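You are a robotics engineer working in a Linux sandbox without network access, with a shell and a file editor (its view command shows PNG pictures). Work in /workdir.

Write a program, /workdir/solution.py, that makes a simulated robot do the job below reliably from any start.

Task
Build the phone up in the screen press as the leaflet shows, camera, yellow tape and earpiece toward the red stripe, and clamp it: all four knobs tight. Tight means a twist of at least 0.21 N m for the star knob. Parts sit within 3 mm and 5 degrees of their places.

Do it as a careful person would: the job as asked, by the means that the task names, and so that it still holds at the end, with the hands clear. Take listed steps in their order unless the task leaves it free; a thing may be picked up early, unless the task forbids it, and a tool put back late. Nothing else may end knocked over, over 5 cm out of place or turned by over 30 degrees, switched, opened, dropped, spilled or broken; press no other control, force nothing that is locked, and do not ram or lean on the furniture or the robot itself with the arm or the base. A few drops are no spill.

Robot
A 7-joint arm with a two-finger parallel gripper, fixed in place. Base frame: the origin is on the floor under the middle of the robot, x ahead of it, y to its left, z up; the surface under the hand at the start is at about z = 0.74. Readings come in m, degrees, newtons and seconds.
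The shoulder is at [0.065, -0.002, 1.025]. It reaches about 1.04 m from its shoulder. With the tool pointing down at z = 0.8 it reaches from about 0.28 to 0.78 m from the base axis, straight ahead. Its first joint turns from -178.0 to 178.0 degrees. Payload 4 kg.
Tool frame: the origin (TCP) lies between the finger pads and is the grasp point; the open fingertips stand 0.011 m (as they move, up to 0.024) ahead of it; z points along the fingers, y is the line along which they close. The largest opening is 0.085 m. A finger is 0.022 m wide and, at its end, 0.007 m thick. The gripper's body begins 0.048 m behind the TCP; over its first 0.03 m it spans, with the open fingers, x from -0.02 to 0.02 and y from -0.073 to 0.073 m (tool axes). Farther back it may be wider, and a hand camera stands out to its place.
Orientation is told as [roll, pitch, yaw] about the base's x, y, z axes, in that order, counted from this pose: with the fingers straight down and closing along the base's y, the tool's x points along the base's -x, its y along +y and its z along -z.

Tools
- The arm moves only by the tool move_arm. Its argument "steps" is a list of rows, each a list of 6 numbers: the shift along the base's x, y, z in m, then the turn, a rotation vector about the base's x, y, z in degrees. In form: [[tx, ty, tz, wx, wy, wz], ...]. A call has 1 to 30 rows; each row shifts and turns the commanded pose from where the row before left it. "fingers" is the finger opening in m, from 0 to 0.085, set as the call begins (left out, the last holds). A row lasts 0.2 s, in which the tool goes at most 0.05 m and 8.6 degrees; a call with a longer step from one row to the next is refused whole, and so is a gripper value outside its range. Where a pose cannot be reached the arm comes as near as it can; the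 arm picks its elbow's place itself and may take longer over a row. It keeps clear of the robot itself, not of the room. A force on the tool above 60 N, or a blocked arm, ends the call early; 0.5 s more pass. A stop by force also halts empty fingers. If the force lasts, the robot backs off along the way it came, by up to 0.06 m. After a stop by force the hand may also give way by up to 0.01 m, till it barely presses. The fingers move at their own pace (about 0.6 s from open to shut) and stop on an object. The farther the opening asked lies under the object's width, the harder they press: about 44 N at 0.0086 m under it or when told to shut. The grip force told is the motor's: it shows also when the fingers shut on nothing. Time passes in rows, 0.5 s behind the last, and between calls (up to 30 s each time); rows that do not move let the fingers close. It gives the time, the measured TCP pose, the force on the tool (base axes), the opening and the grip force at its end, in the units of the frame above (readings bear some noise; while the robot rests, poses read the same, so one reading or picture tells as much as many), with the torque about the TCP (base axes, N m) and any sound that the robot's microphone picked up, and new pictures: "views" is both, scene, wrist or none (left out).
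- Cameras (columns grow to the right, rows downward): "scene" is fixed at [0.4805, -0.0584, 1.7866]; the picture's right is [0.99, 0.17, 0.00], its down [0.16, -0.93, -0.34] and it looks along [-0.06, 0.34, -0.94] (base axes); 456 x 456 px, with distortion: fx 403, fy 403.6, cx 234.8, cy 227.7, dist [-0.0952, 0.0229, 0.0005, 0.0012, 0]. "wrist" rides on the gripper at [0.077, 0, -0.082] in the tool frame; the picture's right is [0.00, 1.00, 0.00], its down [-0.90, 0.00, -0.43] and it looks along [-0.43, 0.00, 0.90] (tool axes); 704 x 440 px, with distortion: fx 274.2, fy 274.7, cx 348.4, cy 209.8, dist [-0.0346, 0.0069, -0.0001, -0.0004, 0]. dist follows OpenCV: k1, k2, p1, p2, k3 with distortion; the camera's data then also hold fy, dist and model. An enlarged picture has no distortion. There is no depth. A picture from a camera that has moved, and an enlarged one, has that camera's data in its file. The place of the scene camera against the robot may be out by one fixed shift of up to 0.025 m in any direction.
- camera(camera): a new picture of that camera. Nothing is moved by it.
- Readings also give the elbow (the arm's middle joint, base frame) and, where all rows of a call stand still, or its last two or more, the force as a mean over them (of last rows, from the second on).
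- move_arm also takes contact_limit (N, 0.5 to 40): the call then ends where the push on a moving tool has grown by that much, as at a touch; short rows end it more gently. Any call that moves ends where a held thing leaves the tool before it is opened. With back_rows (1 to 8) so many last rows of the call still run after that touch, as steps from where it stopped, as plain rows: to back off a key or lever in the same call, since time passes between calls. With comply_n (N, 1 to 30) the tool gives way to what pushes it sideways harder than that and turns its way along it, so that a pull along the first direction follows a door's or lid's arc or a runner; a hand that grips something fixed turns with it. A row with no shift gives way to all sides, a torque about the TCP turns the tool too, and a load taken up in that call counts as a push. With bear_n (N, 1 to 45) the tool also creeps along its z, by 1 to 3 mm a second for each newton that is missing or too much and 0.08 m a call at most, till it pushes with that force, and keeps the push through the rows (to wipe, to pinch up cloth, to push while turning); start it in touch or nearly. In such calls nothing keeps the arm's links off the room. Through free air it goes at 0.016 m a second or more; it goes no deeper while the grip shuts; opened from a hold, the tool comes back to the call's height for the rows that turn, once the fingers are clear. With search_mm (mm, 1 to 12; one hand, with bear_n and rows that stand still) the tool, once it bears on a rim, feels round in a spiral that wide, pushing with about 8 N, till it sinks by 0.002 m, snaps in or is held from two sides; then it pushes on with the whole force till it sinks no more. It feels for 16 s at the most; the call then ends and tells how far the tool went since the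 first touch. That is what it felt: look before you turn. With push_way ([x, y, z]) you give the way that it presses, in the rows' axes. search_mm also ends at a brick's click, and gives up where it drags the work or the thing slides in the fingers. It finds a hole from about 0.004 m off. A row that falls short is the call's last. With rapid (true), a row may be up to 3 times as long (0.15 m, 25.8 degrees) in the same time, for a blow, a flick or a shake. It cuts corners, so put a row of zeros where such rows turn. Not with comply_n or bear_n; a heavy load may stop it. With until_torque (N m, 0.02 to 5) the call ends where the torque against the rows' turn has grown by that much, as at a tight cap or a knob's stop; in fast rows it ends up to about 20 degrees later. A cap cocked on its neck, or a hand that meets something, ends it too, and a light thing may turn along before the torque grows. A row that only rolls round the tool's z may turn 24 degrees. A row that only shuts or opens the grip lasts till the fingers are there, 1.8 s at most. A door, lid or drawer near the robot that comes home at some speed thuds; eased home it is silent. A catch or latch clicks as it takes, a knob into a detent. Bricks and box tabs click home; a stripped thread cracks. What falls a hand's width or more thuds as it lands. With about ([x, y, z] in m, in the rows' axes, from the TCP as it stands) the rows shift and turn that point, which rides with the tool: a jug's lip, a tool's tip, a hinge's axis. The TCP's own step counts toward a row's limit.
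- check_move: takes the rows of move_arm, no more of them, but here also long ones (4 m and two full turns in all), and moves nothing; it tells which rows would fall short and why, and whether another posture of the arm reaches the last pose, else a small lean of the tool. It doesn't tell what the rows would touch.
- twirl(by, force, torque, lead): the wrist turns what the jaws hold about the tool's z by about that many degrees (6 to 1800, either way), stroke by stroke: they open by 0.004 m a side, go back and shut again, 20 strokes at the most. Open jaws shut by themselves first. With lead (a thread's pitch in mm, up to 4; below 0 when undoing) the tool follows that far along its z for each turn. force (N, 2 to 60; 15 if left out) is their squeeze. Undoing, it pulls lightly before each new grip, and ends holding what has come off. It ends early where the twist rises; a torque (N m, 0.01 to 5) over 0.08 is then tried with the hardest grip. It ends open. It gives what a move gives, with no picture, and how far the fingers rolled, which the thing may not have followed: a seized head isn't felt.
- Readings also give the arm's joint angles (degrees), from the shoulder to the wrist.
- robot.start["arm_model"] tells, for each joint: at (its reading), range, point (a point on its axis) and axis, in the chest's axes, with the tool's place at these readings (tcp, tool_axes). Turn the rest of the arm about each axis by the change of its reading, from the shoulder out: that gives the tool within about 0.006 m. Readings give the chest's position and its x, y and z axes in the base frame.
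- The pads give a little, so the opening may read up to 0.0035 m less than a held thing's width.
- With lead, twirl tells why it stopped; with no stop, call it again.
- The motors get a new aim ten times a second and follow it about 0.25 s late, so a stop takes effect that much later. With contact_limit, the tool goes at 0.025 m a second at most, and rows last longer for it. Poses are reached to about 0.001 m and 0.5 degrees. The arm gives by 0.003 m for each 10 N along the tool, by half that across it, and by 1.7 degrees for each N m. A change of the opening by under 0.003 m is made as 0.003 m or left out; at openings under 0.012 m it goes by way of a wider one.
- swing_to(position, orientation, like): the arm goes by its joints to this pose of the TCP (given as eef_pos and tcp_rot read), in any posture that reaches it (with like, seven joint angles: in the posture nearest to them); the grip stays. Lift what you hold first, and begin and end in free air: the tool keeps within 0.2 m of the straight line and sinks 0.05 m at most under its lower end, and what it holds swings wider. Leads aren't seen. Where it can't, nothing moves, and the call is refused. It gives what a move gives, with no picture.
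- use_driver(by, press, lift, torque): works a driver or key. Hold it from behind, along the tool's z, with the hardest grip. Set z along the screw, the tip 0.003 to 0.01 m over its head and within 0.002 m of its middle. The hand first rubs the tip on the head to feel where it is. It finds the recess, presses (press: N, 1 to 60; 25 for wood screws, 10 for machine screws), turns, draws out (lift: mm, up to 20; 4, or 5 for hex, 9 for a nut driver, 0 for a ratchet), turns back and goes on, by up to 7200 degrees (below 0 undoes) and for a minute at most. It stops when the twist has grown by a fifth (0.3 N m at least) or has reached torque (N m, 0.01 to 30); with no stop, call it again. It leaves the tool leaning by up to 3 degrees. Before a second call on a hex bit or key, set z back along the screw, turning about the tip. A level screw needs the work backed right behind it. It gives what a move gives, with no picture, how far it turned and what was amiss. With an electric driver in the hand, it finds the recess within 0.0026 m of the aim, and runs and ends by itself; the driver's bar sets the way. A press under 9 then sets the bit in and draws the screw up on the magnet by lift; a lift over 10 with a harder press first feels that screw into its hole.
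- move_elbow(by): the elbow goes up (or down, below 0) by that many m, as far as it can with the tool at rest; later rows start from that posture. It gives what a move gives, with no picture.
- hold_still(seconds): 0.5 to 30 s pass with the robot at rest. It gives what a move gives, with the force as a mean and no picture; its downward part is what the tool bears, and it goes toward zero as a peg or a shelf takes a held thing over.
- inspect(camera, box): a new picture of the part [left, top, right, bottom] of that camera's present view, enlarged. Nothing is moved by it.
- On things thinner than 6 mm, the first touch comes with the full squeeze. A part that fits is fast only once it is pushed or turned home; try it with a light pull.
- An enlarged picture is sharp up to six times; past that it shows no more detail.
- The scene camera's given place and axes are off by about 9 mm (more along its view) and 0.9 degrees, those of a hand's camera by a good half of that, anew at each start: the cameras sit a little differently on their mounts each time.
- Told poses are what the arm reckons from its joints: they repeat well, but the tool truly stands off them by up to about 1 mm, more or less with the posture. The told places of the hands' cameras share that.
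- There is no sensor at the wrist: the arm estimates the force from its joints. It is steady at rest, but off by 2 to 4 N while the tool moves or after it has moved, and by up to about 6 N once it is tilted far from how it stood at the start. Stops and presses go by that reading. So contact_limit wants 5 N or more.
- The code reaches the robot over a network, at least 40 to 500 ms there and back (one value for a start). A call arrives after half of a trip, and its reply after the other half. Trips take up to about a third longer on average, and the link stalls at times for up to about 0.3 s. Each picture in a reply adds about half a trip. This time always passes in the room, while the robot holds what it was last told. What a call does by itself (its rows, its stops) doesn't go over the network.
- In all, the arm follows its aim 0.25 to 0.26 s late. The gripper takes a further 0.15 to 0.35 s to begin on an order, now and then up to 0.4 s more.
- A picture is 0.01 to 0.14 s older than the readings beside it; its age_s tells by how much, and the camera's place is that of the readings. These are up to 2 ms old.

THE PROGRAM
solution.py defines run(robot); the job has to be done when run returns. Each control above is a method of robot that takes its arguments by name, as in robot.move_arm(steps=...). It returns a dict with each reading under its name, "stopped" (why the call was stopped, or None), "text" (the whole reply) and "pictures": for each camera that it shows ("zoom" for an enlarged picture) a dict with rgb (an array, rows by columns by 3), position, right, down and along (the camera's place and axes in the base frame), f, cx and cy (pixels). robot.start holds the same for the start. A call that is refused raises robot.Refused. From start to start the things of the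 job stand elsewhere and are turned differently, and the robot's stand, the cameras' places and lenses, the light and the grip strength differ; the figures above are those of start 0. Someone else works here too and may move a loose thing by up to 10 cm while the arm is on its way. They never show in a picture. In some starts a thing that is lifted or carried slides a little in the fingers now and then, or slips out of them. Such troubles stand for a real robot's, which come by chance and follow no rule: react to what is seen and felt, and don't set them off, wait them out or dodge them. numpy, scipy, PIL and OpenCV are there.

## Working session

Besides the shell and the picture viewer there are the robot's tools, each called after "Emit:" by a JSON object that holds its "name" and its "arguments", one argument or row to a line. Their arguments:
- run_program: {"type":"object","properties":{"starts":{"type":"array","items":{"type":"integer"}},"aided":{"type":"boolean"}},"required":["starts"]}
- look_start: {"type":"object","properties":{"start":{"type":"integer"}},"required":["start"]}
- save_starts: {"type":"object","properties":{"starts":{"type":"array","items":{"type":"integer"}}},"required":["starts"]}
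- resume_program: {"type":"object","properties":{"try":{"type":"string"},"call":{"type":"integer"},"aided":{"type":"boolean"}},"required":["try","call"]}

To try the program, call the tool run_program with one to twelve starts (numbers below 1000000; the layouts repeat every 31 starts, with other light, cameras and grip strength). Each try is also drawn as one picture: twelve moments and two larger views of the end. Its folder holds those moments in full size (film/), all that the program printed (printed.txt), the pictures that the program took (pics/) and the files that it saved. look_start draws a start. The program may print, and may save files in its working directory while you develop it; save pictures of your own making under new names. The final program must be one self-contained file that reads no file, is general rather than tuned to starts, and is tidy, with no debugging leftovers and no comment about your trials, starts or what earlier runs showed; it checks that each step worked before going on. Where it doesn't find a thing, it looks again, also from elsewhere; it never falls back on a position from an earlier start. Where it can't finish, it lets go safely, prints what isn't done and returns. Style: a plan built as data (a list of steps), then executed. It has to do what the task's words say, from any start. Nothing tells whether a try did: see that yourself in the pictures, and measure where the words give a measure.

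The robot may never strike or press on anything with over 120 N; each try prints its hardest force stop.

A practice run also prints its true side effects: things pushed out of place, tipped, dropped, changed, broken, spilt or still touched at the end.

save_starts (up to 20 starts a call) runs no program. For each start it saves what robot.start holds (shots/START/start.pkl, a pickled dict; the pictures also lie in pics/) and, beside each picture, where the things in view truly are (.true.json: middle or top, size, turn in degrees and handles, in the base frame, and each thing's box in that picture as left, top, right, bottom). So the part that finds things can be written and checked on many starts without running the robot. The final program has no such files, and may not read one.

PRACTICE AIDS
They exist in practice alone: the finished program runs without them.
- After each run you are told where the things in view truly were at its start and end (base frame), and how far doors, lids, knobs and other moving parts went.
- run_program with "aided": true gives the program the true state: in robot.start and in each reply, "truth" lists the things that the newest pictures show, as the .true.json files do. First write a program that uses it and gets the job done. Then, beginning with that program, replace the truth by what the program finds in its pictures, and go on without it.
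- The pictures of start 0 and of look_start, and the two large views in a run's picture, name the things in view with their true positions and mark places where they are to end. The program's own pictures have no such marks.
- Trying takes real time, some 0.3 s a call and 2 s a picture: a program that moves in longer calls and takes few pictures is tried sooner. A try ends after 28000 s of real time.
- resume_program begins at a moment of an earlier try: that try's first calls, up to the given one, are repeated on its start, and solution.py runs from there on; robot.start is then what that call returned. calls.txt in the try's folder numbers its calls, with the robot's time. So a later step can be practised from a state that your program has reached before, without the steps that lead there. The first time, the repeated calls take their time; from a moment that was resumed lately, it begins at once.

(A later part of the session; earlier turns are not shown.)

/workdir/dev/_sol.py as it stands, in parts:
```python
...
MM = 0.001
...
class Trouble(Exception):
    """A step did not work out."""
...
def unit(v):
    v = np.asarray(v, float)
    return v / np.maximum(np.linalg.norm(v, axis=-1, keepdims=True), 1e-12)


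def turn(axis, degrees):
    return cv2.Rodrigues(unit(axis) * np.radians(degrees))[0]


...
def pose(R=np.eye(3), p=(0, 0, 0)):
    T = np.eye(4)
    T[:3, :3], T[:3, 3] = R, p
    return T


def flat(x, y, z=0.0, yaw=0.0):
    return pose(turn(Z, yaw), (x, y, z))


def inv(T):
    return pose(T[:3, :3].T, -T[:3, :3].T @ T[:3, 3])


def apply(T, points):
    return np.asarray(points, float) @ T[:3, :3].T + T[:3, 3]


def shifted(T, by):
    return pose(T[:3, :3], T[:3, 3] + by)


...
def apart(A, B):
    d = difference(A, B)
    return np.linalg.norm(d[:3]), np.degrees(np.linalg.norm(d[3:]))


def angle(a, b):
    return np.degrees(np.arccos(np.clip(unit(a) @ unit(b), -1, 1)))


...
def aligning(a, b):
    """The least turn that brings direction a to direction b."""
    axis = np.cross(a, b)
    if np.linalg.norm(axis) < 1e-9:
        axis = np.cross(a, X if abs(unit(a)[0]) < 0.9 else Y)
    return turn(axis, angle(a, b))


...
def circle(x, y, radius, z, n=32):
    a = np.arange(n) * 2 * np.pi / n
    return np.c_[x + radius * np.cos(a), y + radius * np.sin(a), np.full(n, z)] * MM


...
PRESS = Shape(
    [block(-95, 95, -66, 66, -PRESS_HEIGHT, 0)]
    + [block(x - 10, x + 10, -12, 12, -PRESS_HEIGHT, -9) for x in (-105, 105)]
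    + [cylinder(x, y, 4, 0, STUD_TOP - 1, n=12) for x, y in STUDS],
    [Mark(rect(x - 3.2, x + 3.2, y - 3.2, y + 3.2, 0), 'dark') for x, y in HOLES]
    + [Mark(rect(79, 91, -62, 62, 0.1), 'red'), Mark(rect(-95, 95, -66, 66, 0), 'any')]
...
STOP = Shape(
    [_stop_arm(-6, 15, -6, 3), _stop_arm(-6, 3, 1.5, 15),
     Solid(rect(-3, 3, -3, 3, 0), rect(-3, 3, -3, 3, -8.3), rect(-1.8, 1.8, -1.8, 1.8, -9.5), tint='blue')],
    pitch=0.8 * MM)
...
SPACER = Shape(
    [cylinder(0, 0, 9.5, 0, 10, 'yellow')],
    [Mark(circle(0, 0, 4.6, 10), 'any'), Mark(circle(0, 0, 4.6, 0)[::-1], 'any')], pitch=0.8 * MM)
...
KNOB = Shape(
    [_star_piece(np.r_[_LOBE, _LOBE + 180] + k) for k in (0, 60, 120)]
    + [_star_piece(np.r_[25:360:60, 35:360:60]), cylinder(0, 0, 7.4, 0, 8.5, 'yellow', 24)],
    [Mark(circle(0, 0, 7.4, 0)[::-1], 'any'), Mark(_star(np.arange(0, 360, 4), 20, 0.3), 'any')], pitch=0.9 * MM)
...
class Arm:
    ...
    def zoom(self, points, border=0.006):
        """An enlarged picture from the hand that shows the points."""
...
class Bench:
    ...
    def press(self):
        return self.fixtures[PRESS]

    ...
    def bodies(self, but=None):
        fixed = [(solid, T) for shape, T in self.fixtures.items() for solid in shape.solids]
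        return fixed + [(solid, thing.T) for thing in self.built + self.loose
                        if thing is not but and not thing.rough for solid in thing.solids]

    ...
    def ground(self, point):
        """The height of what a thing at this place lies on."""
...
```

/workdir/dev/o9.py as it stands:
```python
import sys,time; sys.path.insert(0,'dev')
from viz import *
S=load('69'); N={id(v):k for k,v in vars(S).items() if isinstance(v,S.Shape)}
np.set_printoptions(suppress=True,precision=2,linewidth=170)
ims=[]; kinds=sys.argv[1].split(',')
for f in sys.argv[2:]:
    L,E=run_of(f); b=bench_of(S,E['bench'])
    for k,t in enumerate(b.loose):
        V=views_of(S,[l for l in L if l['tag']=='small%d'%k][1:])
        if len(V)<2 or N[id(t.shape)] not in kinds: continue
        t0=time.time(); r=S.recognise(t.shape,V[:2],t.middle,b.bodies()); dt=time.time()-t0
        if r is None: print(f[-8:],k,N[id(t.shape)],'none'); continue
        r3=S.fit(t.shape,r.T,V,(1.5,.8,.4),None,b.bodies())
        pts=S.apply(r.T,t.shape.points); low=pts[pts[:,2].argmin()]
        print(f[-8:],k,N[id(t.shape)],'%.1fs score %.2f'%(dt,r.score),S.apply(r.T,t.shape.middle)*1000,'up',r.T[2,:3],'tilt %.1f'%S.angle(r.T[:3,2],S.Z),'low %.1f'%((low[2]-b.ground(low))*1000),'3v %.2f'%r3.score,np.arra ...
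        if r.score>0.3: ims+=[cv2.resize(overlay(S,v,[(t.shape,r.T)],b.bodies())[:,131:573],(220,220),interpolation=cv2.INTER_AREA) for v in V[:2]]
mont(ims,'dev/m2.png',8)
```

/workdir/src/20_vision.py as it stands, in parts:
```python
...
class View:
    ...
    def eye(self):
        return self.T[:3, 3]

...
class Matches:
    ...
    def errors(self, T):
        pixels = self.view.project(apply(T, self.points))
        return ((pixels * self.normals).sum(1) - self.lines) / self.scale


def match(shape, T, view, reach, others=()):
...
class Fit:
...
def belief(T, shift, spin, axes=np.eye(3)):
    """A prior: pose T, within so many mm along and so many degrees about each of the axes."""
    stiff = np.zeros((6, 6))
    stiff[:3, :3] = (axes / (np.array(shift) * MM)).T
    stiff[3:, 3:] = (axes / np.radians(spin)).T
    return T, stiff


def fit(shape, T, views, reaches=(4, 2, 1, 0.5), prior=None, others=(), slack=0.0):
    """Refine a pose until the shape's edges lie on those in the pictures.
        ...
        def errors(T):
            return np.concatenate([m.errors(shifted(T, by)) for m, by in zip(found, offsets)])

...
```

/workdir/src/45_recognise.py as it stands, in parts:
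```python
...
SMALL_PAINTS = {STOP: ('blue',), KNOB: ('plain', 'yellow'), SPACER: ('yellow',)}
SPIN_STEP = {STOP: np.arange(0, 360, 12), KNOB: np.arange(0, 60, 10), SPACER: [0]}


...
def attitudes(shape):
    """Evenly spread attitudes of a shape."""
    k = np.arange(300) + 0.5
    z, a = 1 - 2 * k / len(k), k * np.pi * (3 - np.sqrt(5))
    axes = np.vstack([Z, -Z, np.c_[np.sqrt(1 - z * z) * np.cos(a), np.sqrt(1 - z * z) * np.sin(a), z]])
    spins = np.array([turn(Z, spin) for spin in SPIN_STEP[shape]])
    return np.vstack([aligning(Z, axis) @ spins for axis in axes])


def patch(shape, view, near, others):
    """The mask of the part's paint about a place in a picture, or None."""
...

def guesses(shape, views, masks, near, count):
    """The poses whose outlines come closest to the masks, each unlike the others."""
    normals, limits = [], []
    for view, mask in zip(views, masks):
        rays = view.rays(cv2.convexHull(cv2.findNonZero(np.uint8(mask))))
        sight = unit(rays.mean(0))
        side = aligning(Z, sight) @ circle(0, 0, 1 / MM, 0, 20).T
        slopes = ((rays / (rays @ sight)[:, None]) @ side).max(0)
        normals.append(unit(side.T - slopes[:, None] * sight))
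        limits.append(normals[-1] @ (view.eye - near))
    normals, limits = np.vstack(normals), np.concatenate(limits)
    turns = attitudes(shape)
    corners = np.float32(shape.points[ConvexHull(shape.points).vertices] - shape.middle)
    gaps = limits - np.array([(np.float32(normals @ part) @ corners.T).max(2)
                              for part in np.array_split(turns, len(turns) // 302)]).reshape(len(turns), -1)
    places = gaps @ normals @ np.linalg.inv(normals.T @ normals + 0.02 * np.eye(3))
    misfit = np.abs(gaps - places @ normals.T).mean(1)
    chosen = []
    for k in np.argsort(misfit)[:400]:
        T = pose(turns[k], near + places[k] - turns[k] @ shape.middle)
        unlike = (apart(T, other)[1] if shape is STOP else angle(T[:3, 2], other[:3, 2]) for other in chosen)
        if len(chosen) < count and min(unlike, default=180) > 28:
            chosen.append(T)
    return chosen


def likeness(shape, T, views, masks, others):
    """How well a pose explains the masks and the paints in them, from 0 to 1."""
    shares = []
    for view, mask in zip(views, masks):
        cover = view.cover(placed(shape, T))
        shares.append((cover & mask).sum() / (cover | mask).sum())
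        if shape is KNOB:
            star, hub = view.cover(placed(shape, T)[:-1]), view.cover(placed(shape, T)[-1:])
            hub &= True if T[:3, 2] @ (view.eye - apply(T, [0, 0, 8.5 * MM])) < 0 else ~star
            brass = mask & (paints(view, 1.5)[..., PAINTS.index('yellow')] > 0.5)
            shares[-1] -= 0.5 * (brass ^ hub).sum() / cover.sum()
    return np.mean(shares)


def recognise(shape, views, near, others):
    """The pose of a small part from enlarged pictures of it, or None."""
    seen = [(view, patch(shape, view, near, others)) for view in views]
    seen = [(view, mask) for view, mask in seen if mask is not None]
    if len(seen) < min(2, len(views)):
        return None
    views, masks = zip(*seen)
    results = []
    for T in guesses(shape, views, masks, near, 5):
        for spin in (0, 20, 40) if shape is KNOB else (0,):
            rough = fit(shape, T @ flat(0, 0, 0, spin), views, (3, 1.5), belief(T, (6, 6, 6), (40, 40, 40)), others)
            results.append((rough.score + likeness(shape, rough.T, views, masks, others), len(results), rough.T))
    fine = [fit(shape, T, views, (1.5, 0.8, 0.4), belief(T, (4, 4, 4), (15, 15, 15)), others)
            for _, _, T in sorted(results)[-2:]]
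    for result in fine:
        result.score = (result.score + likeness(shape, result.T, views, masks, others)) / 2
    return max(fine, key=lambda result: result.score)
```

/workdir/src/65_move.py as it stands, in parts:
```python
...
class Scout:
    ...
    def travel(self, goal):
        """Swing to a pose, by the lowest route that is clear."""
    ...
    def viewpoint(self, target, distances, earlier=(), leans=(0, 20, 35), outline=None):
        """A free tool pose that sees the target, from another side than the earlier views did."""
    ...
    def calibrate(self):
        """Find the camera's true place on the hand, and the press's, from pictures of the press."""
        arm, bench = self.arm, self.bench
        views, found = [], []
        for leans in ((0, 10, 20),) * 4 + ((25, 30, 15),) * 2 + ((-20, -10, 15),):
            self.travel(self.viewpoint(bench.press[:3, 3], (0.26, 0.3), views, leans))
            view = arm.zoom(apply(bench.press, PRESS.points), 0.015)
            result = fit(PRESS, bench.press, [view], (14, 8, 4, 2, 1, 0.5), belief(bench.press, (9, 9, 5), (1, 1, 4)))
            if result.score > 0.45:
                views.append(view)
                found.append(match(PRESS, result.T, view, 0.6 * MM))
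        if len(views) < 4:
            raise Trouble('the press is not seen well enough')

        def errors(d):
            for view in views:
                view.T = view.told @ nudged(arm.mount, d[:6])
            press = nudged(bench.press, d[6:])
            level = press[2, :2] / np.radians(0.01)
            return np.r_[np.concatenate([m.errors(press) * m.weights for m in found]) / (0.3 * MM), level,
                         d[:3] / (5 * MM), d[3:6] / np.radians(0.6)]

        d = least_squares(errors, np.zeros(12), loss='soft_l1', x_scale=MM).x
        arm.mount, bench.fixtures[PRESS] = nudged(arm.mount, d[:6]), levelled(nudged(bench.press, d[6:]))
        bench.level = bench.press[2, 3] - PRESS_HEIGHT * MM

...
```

View /workdir/dev/m2.png

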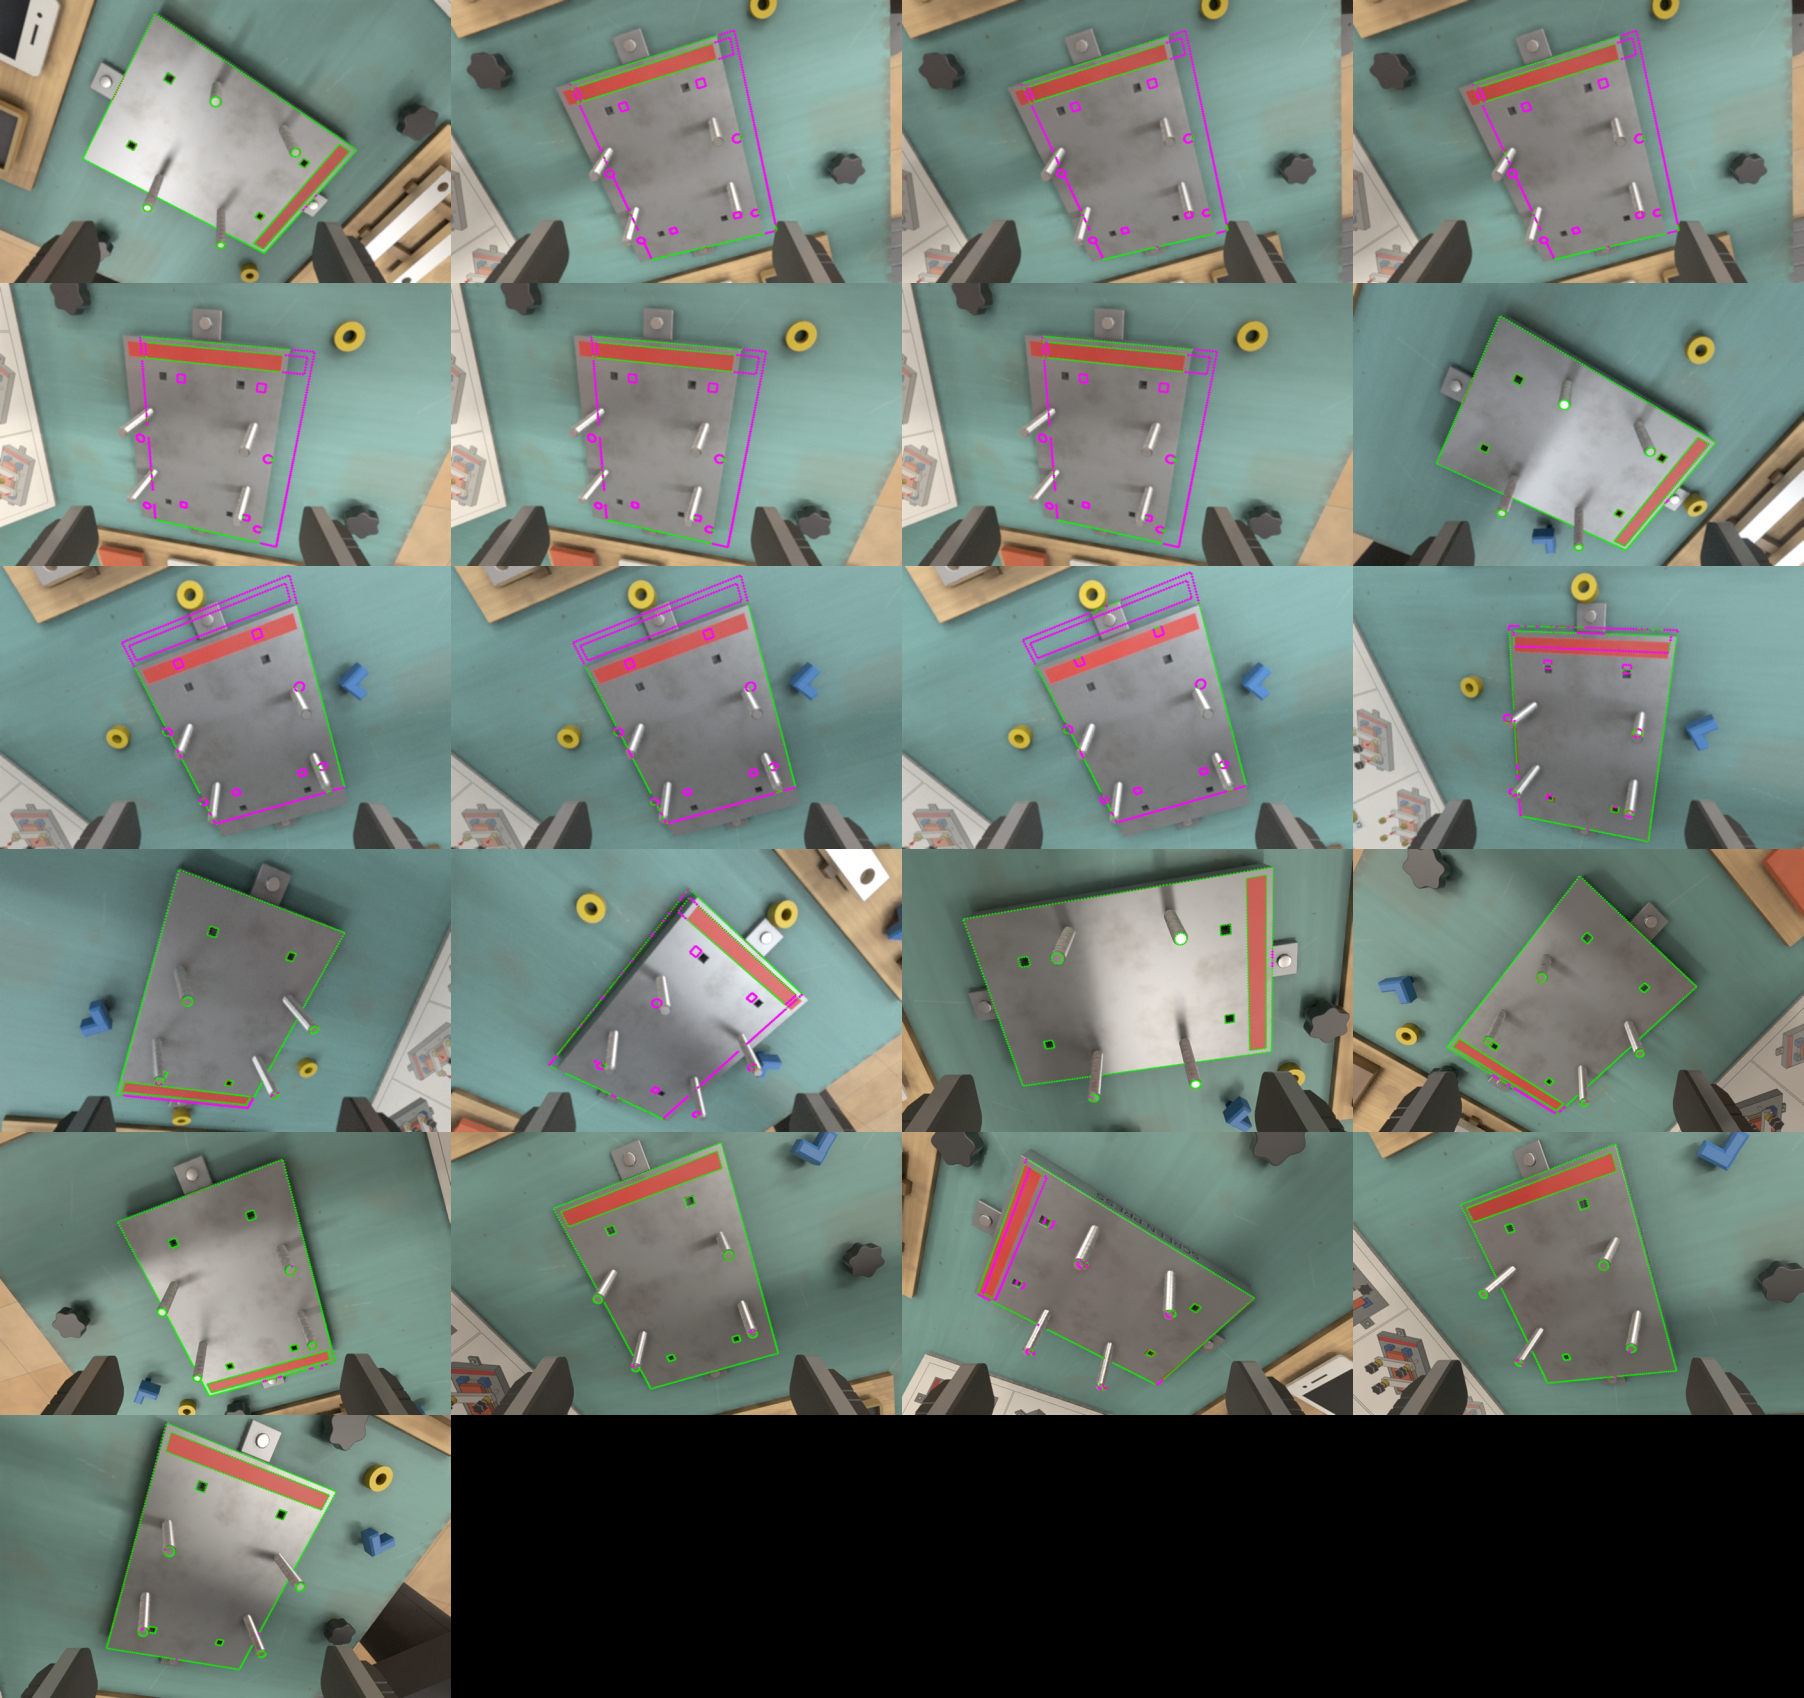

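```bash
cd /workdir && python3 - <<'EOF'
p='src/20_vision.py'; s=open(p).read()
s+='''def locate(shape, T, views, spread, prior, others=(), good=0.8, reaches=(6, 3, 1.5, 0.7, 0.5)):
    """Fit a shape from first guesses up to `spread` mm about a pose, until one fits well."""
    best = Fit(T, 0.0, 0)
    steps = np.arange(-(spread // 6), spread // 6 + 1) * 6
    for x, y in sorted(product(steps, steps), key=lambda step: np.hypot(*step)):
        result = fit(shape, T @ flat(x * MM, y * MM), views, reaches, prior, others)
        best = max(best, result, key=lambda result: result.score)
        if best.score > good:
            break
    return best


'''
open(p,'w').write(s)

p='src/65_move.py'; s=open(p).read()
i=s.index("        views, found = [], []\n"); j=s.index("        def errors(d):")
s=s[:i]+'''        views, found = [], []
        for leans in ((0, 10, 20),) * 4 + ((25, 30, 15),) * 2 + ((-20, -10, 15),):
            self.travel(self.viewpoint(bench.press[:3, 3], (0.26, 0.3), views, leans))
            views.append(arm.zoom(apply(bench.press, PRESS.points), 0.02))
            result = locate(PRESS, bench.press, views[-1:], 24, belief(bench.press, (15, 15, 6), (1, 1, 3)), good=0.88)
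            if result.score > 0.7:
                found.append(match(PRESS, result.T, views[-1], 0.6 * MM))
        if len(found) < 4:
            raise Trouble('the press is not seen well enough')

'''+s[j:]
open(p,'w').write(s)

p='src/45_recognise.py'; s=open(p).read()
s=s.replace('''SPIN_STEP = {STOP: np.arange(0, 360, 12), KNOB: np.arange(0, 60, 10), SPACER: [0]}
''','''SPINS = {STOP: np.arange(0, 360, 12), KNOB: np.arange(0, 60, 10), SPACER: [0]}

# The ways in which a part rests on a level top: which of its directions is up, and how
# many times it must be set down anew before it can be built in.
RESTS = {
    STOP: [((0, 0, 1), 0), ((-0.48, -0.48, 0.735), 0), ((-0.58, 0, 0.815), 0), ((0, -0.58, 0.815), 0),
           ((1, 0, 0), 1), ((0, 1, 0), 1), ((-1, -1, 0), 1), ((0, 0, -1), 2)],
    KNOB: [((0, 0, 1), 0), ((0, 0, -1), 2)] + [(turn(Z, 30 + 60 * k) @ X, 1) for k in range(6)],
    SPACER: [((0, 0, 1), 0), ((0, 0, -1), 0), ((1, 0, 0), 1)]}
''').replace("SPIN_STEP[shape]","SPINS[shape]")
i=s.index("def guesses("); j=s.index("def likeness(")
s=s[:i]+'''def outline_fit(shape, views, masks, near, turns):
    """For each attitude, the pose whose outlines come closest to the masks; the closest first."""
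    normals, limits = [], []
    for view, mask in zip(views, masks):
        rays = view.rays(cv2.convexHull(cv2.findNonZero(np.uint8(mask))))
        sight = unit(rays.mean(0))
        side = aligning(Z, sight) @ circle(0, 0, 1 / MM, 0, 20).T
        slopes = ((rays / (rays @ sight)[:, None]) @ side).max(0)
        normals.append(unit(side.T - slopes[:, None] * sight))
        limits.append(normals[-1] @ (view.eye - near))
    normals, limits = np.vstack(normals), np.concatenate(limits)
    corners = np.float32(shape.points[ConvexHull(shape.points).vertices] - shape.middle)
    gaps = limits - np.vstack([(np.float32(normals @ some) @ corners.T).max(2)
                               for some in np.array_split(turns, 1 + len(turns) // 300)])
    places = gaps @ normals @ np.linalg.inv(normals.T @ normals + 0.02 * np.eye(3))
    misfit = np.abs(gaps - places @ normals.T).mean(1)
    return [pose(turns[k], near + places[k] - turns[k] @ shape.middle) for k in np.argsort(misfit)[:400]]


def unlike(shape, poses, count, degrees):
    """The first few poses that differ from each other."""
    chosen = []
    for T in poses:
        gaps = (angle(T[:3, 2], other[:3, 2]) if shape is SPACER else apart(T, other)[1] for other in chosen)
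        if len(chosen) < count and min(gaps, default=180) > degrees:
            chosen.append(T)
    return chosen


def lowest(shape, T):
    points = apply(T, shape.points)
    return points[points[:, 2].argmin()]


def rest_of(shape, T):
    """The pose nearest to T in which the part would rest, and its count of set-downs."""
    ups = [(unit(up), count) for up, count in RESTS[shape]]
    if shape is SPACER:
        ups[-1] = unit(np.r_[T[2, :2], 0]), 1
    up, count = max(ups, key=lambda rest: rest[0] @ T[2, :3])
    R, middle = aligning(T[:3, :3] @ up, Z) @ T[:3, :3], apply(T, shape.middle)
    return pose(R, middle - R @ shape.middle), count


'''+s[j:]
i=s.index("def recognise(")
s=s[:i]+'''def recognise(shape, views, near, ground, others):
    """The pose of a small part from enlarged pictures of it, or None."""
    seen = [(view, patch(shape, view, near, others)) for view in views]
    seen = [(view, mask) for view, mask in seen if mask is not None]
    if len(seen) < 2:
        return None
    views, masks = zip(*seen)
    starts = [(T, belief(T, (6, 6, 6), (40, 40, 40)))
              for T in unlike(shape, outline_fit(shape, views, masks, near, attitudes(shape)), 4, 28)]
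    for up, _ in RESTS[shape][:3 if shape is KNOB else None]:
        turns = np.array([turn(Z, yaw) @ aligning(unit(up), Z) for yaw in range(0, 360, 5)])
        for T in unlike(shape, outline_fit(shape, views, masks, near, turns), 4 if shape is KNOB else 1, 14):
            T = shifted(T, Z * (ground(lowest(shape, T)) - lowest(shape, T)[2]))
            starts.append((T, belief(T, (8, 8, 0.2), (0.2, 0.2, 30))))
    rough = [fit(shape, T, views, (4, 2, 1), prior, others, 0.1) for T, prior in starts]
    rough.sort(key=lambda result: -result.score - likeness(shape, result.T, views, masks, others))
    fine = [fit(shape, first.T, views, (1.5, 0.8, 0.4), belief(first.T, (4, 4, 4), (15, 15, 15)), others, 0.4)
            for first in rough[:3]]
    for result in fine:
        result.score = (result.score + likeness(shape, result.T, views, masks, others)) / 2
    return max(fine, key=lambda result: result.score)


'''
s=s.replace("likeness(shape, result.T, views, masks, others)","likeness(shape, result.T, views, masks)").replace("def likeness(shape, T, views, masks, others)","def likeness(shape, T, views, masks)")
open(p,'w').write(s)
s=open('dev/o9.py').read().replace("t.middle,b.bodies())","t.middle,b.ground,b.bodies())").replace("None,b.bodies())","None,b.bodies(),0.4)").replace("r.T[2,:3],'tilt %.1f'%S.angle(r.T[:3,2],S.Z)","r.T[2,:3],'tilt %.1f off %.1f'%(S.angle(r.T[:3,2],S.Z),S.apart(r.T,S.rest_of(t.shape,r.T)[0])[1])")
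s=s.replace("if r.score>0.3:","if r.score>0.3 and (r.score<0.75 or 5<S.angle(r.T[:3,2],S.Z)<(170 if t.shape is S.SPACER else 190)):")
open('dev/o9.py','w').write(s)
EOF
python3 dev/o9.py STOP,KNOB,SPACER runs/012_* runs/013_start{3,5,7,16} | grep -v none
```

```text
2_start0 7 STOP 0.6s score 0.84 [725.08 -15.38 752.47] up [-0.01 -0.01  1.  ] tilt 1.0 off 1.0 low 0.5 3v 0.70 [0.21 0.54]
2_start0 8 STOP 0.5s score 0.94 [440.21 231.83 746.81] up [-0.48 -0.47  0.74] tilt 42.3 off 0.8 low 0.1 3v 0.87 [0.01 0.19]
2_start0 9 STOP 0.5s score 0.87 [685.58 338.59 752.1 ] up [-0.01 -0.01  1.  ] tilt 0.4 off 0.4 low 0.1 3v 0.80 [0.12 0.49]
2_start0 12 KNOB 0.9s score 0.79 [589.17   1.98 751.76] up [-0.02  0.    1.  ] tilt 0.9 off 0.9 low 1.1 3v 0.72 [0.27 0.35]
2_start0 14 KNOB 0.8s score 0.82 [892.01 102.62 751.22] up [0.01 0.03 1.  ] tilt 1.6 off 1.6 low 0.5 3v 0.72 [0.1  0.16]
2_start0 15 KNOB 0.8s score 0.80 [831.25 258.07 751.36] up [ 0.02 -0.04  1.  ] tilt 2.5 off 2.5 low 0.5 3v 0.76 [0.24 0.28]
2_start0 16 KNOB 0.9s score 0.21 [620.03 266.84 776.03] up [-0.02 -0.96 -0.28] tilt 106.2 off 16.2 low 12.1 3v 0.29 [0.81 2.96]
2_start0 17 KNOB 0.9s score 0.80 [639.34 375.91 751.42] up [-0.01 -0.02  1.  ] tilt 1.1 off 1.1 low 0.7 3v 0.74 [0.05 0.65]
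2_start0 20 SPACER 0.3s score 0.97 [540.16  49.2  746.14] up [0. 0. 1.] tilt 0.3 off 0.3 low 0.5 3v 0.99 [0.22 0.16]
2_start0 21 SPACER 0.3s score 0.98 [471.32 113.68 745.81] up [ 0.  0. -1.] tilt 179.8 off 0.2 low 0.2 3v 0.97 [0.2  0.16]
2_start0 22 SPACER 0.3s score 0.97 [614.07 454.14 746.13] up [-0. -0. -1.] tilt 179.8 off 0.2 low 0.5 3v 0.98 [0.1  1.22]
2_start0 23 SPACER 0.3s score 0.97 [536.14 494.25 746.11] up [-0.    0.01  1.  ] tilt 0.4 off 0.4 low 0.5 3v 0.99 [0.22 0.18]
_start13 7 STOP 0.5s score 0.91 [ 585.69 -133.41  746.38] up [-0.49 -0.48  0.73] tilt 43.1 off 0.5 low 0.1 3v 0.81 [0.12 0.2 ]
_start13 8 STOP 0.5s score 0.86 [806.4   27.74 759.37] up [ 0.01 -0.    1.  ] tilt 0.3 off 0.3 low -0.4 3v 0.81 [0.18 0.62]
_start13 9 STOP 0.5s score 0.88 [475.14  41.   751.59] up [-0.  0.  1.] tilt 0.2 off 0.2 low -0.1 3v 0.86 [0.11 0.26]
_start13 10 STOP 0.6s score 0.92 [319.94 111.33 751.78] up [0.   0.02 1.  ] tilt 1.4 off 1.4 low -0.1 3v 0.84 [0.34 1.48]
_start13 13 KNOB 0.9s score 0.77 [ 713.12 -199.12  750.72] up [ 0.02 -0.01  1.  ] tilt 1.4 off 1.4 low 0.4 3v 0.64 [0.1  0.54]
_start13 14 KNOB 0.9s score 0.80 [773.29 172.06 750.81] up [ 0.01 -0.02  1.  ] tilt 1.4 off 1.4 low 0.5 3v 0.74 [0.43 0.34]
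_start13 16 KNOB 0.9s score 0.58 [599.37 295.53 750.22] up [-0. -0.  1.] tilt 0.2 off 0.2 low 0.0 3v 0.68 [1.58 6.25]
_start13 17 KNOB 0.9s score 0.82 [524.71 332.19 751.44] up [0.02 0.02 1.  ] tilt 1.4 off 1.4 low 1.1 3v 0.77 [0.31 0.56]
_start13 18 KNOB 1.0s score 0.15 [-23.05 774.72 773.94] up [-0.55  0.38  0.74] tilt 42.1 off 42.1 low 21.4 3v 0.09 [0.81 0.61]
_start13 19 KNOB 0.9s score 0.09 [ 68.46 847.72 750.59] up [ 0.05 -0.06  1.  ] tilt 4.3 off 4.3 low -0.1 3v 0.09 [0.21 0.69]
_start13 20 KNOB 1.0s score 0.10 [113.48 893.31 762.61] up [ 0.44 -0.72  0.55] tilt 56.9 off 42.6 low 9.6 3v 0.12 [0.23 0.68]
_start13 21 SPACER 0.3s score 0.89 [614.74 -52.05 753.82] up [ 0.   -0.01 -1.  ] tilt 179.6 off 0.4 low 0.6 3v 0.89 [0.17 2.19]
_start13 22 SPACER 0.3s score 0.98 [676.17 -11.82 753.55] up [-0.    0.01  1.  ] tilt 0.5 off 0.5 low 0.3 3v 0.98 [0.04 1.32]
_start13 23 SPACER 0.4s score 0.96 [468.46  -4.67 749.87] up [-0.22 -0.54 -0.81] tilt 144.0 off 36.0 low 0.1 3v 0.95 [0.18 0.94]
_start13 24 SPACER 0.3s score 0.98 [451.62  70.67 745.51] up [-0.  0. -1.] tilt 179.9 off 0.1 low 0.3 3v 0.99 [0.23 0.33]
3_start3 7 STOP 0.6s score 0.78 [715.75 239.99 751.74] up [0.04 0.02 1.  ] tilt 2.6 off 2.6 low -0.1 3v 0.74 [0.1  2.61]
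3_start3 8 STOP 0.6s score 0.89 [435.63 148.41 751.18] up [-0.01  0.01  1.  ] tilt 0.7 off 0.7 low -0.3 3v 0.82 [0.37 0.07]
3_start3 9 STOP 0.5s score 0.84 [593.37 -48.69 759.07] up [-0.01  0.    1.  ] tilt 0.6 off 0.6 low -0.3 3v 0.82 [0.35 0.28]
3_start3 10 STOP 0.6s score 0.88 [510.67 -15.64 746.04] up [-0.48 -0.47  0.74] tilt 42.2 off 0.5 low -0.1 3v 0.83 [0.48 0.84]
3_start3 11 KNOB 0.9s score 0.75 [885.67  11.96 750.32] up [ 0.01 -0.02  1.  ] tilt 1.4 off 1.4 low 0.2 3v 0.62 [0.32 0.41]
3_start3 12 KNOB 0.9s score 0.39 [537.33 161.8  750.04] up [-0.04  0.06  1.  ] tilt 4.3 off 4.3 low -0.4 3v 0.12 [1.24 4.48]
3_start3 13 KNOB 0.9s score 0.76 [796.34 351.59 750.81] up [-0.01 -0.03  1.  ] tilt 2.1 off 2.1 low 0.6 3v 0.66 [0.26 1.15]
3_start3 14 KNOB 0.9s score 0.77 [346.3  201.54 750.61] up [0.   0.02 1.  ] tilt 1.4 off 1.4 low 0.5 3v 0.64 [0.53 0.93]
3_start3 15 SPACER 0.3s score 0.89 [873.65 -50.52 744.95] up [-0.01  0.   -1.  ] tilt 179.5 off 0.5 low -0.1 3v 0.91 [0.33 0.78]
3_start3 16 SPACER 0.3s score 0.95 [ 750.3  -118.56  745.58] up [ 0. -0. -1.] tilt 179.7 off 0.3 low 0.6 3v 0.96 [0.2  0.99]
3_start3 17 SPACER 0.3s score 0.91 [753.83 -47.23 749.63] up [ 0.61 -0.2  -0.77] tilt 140.2 off 39.8 low -0.2 3v 0.93 [0.39 0.44]
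3_start3 18 SPACER 0.4s score 0.94 [483.98 136.74 745.5 ] up [-0.01  0.01  1.  ] tilt 0.5 off 0.5 low 0.5 3v 0.96 [0.34 0.77]
3_start5 7 STOP 0.6s score 0.92 [537.63 337.88 746.49] up [-0.49 -0.47  0.74] tilt 42.5 off 0.9 low 0.4 3v 0.87 [0.09 0.78]
3_start5 8 STOP 0.5s score 0.86 [648.13   2.59 759.9 ] up [-0.01  0.    1.  ] tilt 0.5 off 0.5 low 0.4 3v 0.84 [0.21 0.16]
3_start5 9 STOP 0.5s score 0.94 [298.6  267.25 752.46] up [-0.04 -0.01 -1.  ] tilt 177.9 off 2.1 low 0.7 3v 0.88 [0.12 0.18]
3_start5 10 STOP 0.5s score 0.86 [426.02  99.27 751.84] up [-0.01 -0.    1.  ] tilt 0.4 off 0.4 low 0.4 3v 0.80 [0.19 0.7 ]
3_start5 11 KNOB 0.9s score 0.81 [635.19 -78.44 750.98] up [-0.02 -0.    1.  ] tilt 1.0 off 1.0 low 0.9 3v 0.72 [0.35 0.42]
3_start5 12 KNOB 0.9s score 0.61 [676.33 301.23 754.52] up [0.74 0.68 0.02] tilt 88.8 off 12.7 low 0.4 3v 0.69 [0.59 2.67]
3_start5 13 KNOB 0.9s score 0.71 [721.75 244.96 751.36] up [ 0.01 -0.03  1.  ] tilt 1.7 off 1.7 low 1.2 3v 0.69 [0.23 0.53]
3_start5 14 KNOB 0.9s score 0.81 [359.27 200.53 751.11] up [0.01 0.01 1.  ] tilt 0.9 off 0.9 low 1.0 3v 0.71 [0.23 0.4 ]
3_start5 15 SPACER 0.3s score 0.99 [738.63 320.79 745.73] up [ 0. -0.  1.] tilt 0.2 off 0.2 low 0.7 3v 0.99 [0.14 0.48]
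3_start5 16 SPACER 0.3s score 0.97 [723.53  18.24 745.81] up [-0.01 -0.   -1.  ] tilt 179.6 off 0.4 low 0.8 3v 0.99 [0.11 0.31]
3_start5 17 SPACER 0.3s score 0.97 [650.72 140.43 753.57] up [-0.    0.01 -1.  ] tilt 179.6 off 0.4 low 0.5 3v 0.98 [0.11 1.53]
3_start5 18 SPACER 0.3s score 0.97 [771.7  161.28 753.7 ] up [0.01 0.01 1.  ] tilt 0.9 off 0.9 low 0.6 3v 0.97 [0.09 1.3 ]
3_start7 7 STOP 0.5s score 0.90 [489.1  162.52 745.61] up [-0.49 -0.48  0.73] tilt 43.2 off 0.9 low -0.1 3v 0.80 [0.11 0.7 ]
3_start7 8 STOP 0.5s score 0.91 [404.45 176.35 758.95] up [-0. -0. -1.] tilt 179.8 off 0.2 low 7.7 3v 0.84 [0.22 0.28]
3_start7 9 STOP 0.5s score 0.89 [843.52  49.94 759.06] up [0. 0. 1.] tilt 0.2 off 0.2 low -0.2 3v 0.84 [0.05 0.08]
3_start7 10 STOP 0.5s score 0.91 [514.81 -10.97 758.89] up [ 0.01 -0.   -1.  ] tilt 179.6 off 0.4 low 7.6 3v 0.83 [0.14 0.15]
3_start7 11 KNOB 0.9s score 0.78 [ 698.44 -134.64  754.39] up [0.25 0.97 0.03] tilt 88.4 off 14.9 low 0.5 3v 0.58 [0.42 0.33]
3_start7 12 KNOB 0.8s score 0.74 [904.29 110.06 750.06] up [-0.02 -0.01  1.  ] tilt 1.4 off 1.4 low 0.2 3v 0.64 [0.35 0.34]
3_start7 13 KNOB 0.9s score 0.78 [ 796.16 -106.2   751.15] up [0.01 0.01 1.  ] tilt 0.8 off 0.8 low 1.3 3v 0.57 [0.77 0.59]
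3_start7 14 KNOB 0.9s score 0.49 [787.32 144.28 757.71] up [0.01 0.   1.  ] tilt 0.8 off 0.8 low -0.1 3v 0.28 [1.13 3.6 ]
3_start7 15 SPACER 0.3s score 0.97 [755.27 103.52 753.42] up [ 0.  0. -1.] tilt 179.7 off 0.3 low 0.7 3v 0.99 [0.22 0.64]
3_start7 16 SPACER 0.3s score 0.97 [ 752.81 -164.02  745.08] up [-0.  0. -1.] tilt 179.7 off 0.3 low 0.3 3v 1.00 [0.27 0.64]
3_start7 17 SPACER 0.3s score 0.89 [467.47  70.72 749.6 ] up [0.54 0.3  0.78] tilt 38.4 off 38.4 low 0.1 3v 0.91 [0.31 0.33]
3_start7 18 SPACER 0.3s score 0.95 [769.14 -41.67 749.27] up [-0.85  0.53  0.  ] tilt 89.9 off 0.1 low 0.1 3v 0.95 [0.09 1.17]
_start16 7 STOP 0.5s score 0.82 [714.03 -54.54 751.28] up [0.   0.01 1.  ] tilt 0.8 off 0.8 low -0.2 3v 0.79 [0.1  0.51]
_start16 8 STOP 0.5s score 0.87 [615.27 329.95 751.08] up [-0.  0.  1.] tilt 0.3 off 0.3 low -0.3 3v 0.82 [0.24 0.12]
_start16 9 STOP 0.5s score 0.93 [496.59 191.6  748.32] up [-0.01 -0.56  0.83] tilt 33.8 off 1.7 low 0.4 3v 0.87 [0.22 0.17]
_start16 10 STOP 0.5s score 0.84 [695.06 278.1  745.9 ] up [-0.5  -0.47  0.73] tilt 43.4 off 1.4 low -0.1 3v 0.77 [0.33 1.31]
_start16 11 KNOB 0.9s score 0.83 [831.05 178.55 750.67] up [-0.   -0.03  1.  ] tilt 1.7 off 1.7 low 0.5 3v 0.79 [0.14 0.47]
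_start16 12 KNOB 0.9s score 0.84 [315.67 236.66 750.96] up [-0.03  0.02  1.  ] tilt 1.9 off 1.9 low 0.8 3v 0.78 [0.37 0.93]
_start16 13 KNOB 0.9s score 0.40 [660.79 -85.63 751.93] up [ 0.86  0.51 -0.03] tilt 91.8 off 1.9 low -1.5 3v 0.23 [0.2  1.27]
_start16 14 KNOB 0.9s score 0.65 [554.37 -40.64 750.66] up [-0.01 -0.02  1.  ] tilt 1.0 off 1.0 low 0.6 3v 0.77 [0.21 0.42]
_start16 15 SPACER 0.3s score 0.96 [772.41 262.78 745.22] up [0.   0.01 1.  ] tilt 0.7 off 0.7 low 0.2 3v 0.94 [0.17 0.57]
_start16 16 SPACER 0.3s score 0.94 [625.18  38.37 753.24] up [0. 0. 1.] tilt 0.3 off 0.3 low 0.2 3v 0.98 [0.06 1.41]
_start16 17 SPACER 0.3s score 0.96 [444.8  199.84 745.47] up [ 0.01 -0.    1.  ] tilt 0.4 off 0.4 low 0.5 3v 0.96 [0.09 0.29]
_start16 18 SPACER 0.3s score 0.96 [783.04  97.1  752.88] up [-0.   -0.01  1.  ] tilt 0.4 off 0.4 low -0.1 3v 0.97 [0.14 0.45]
```

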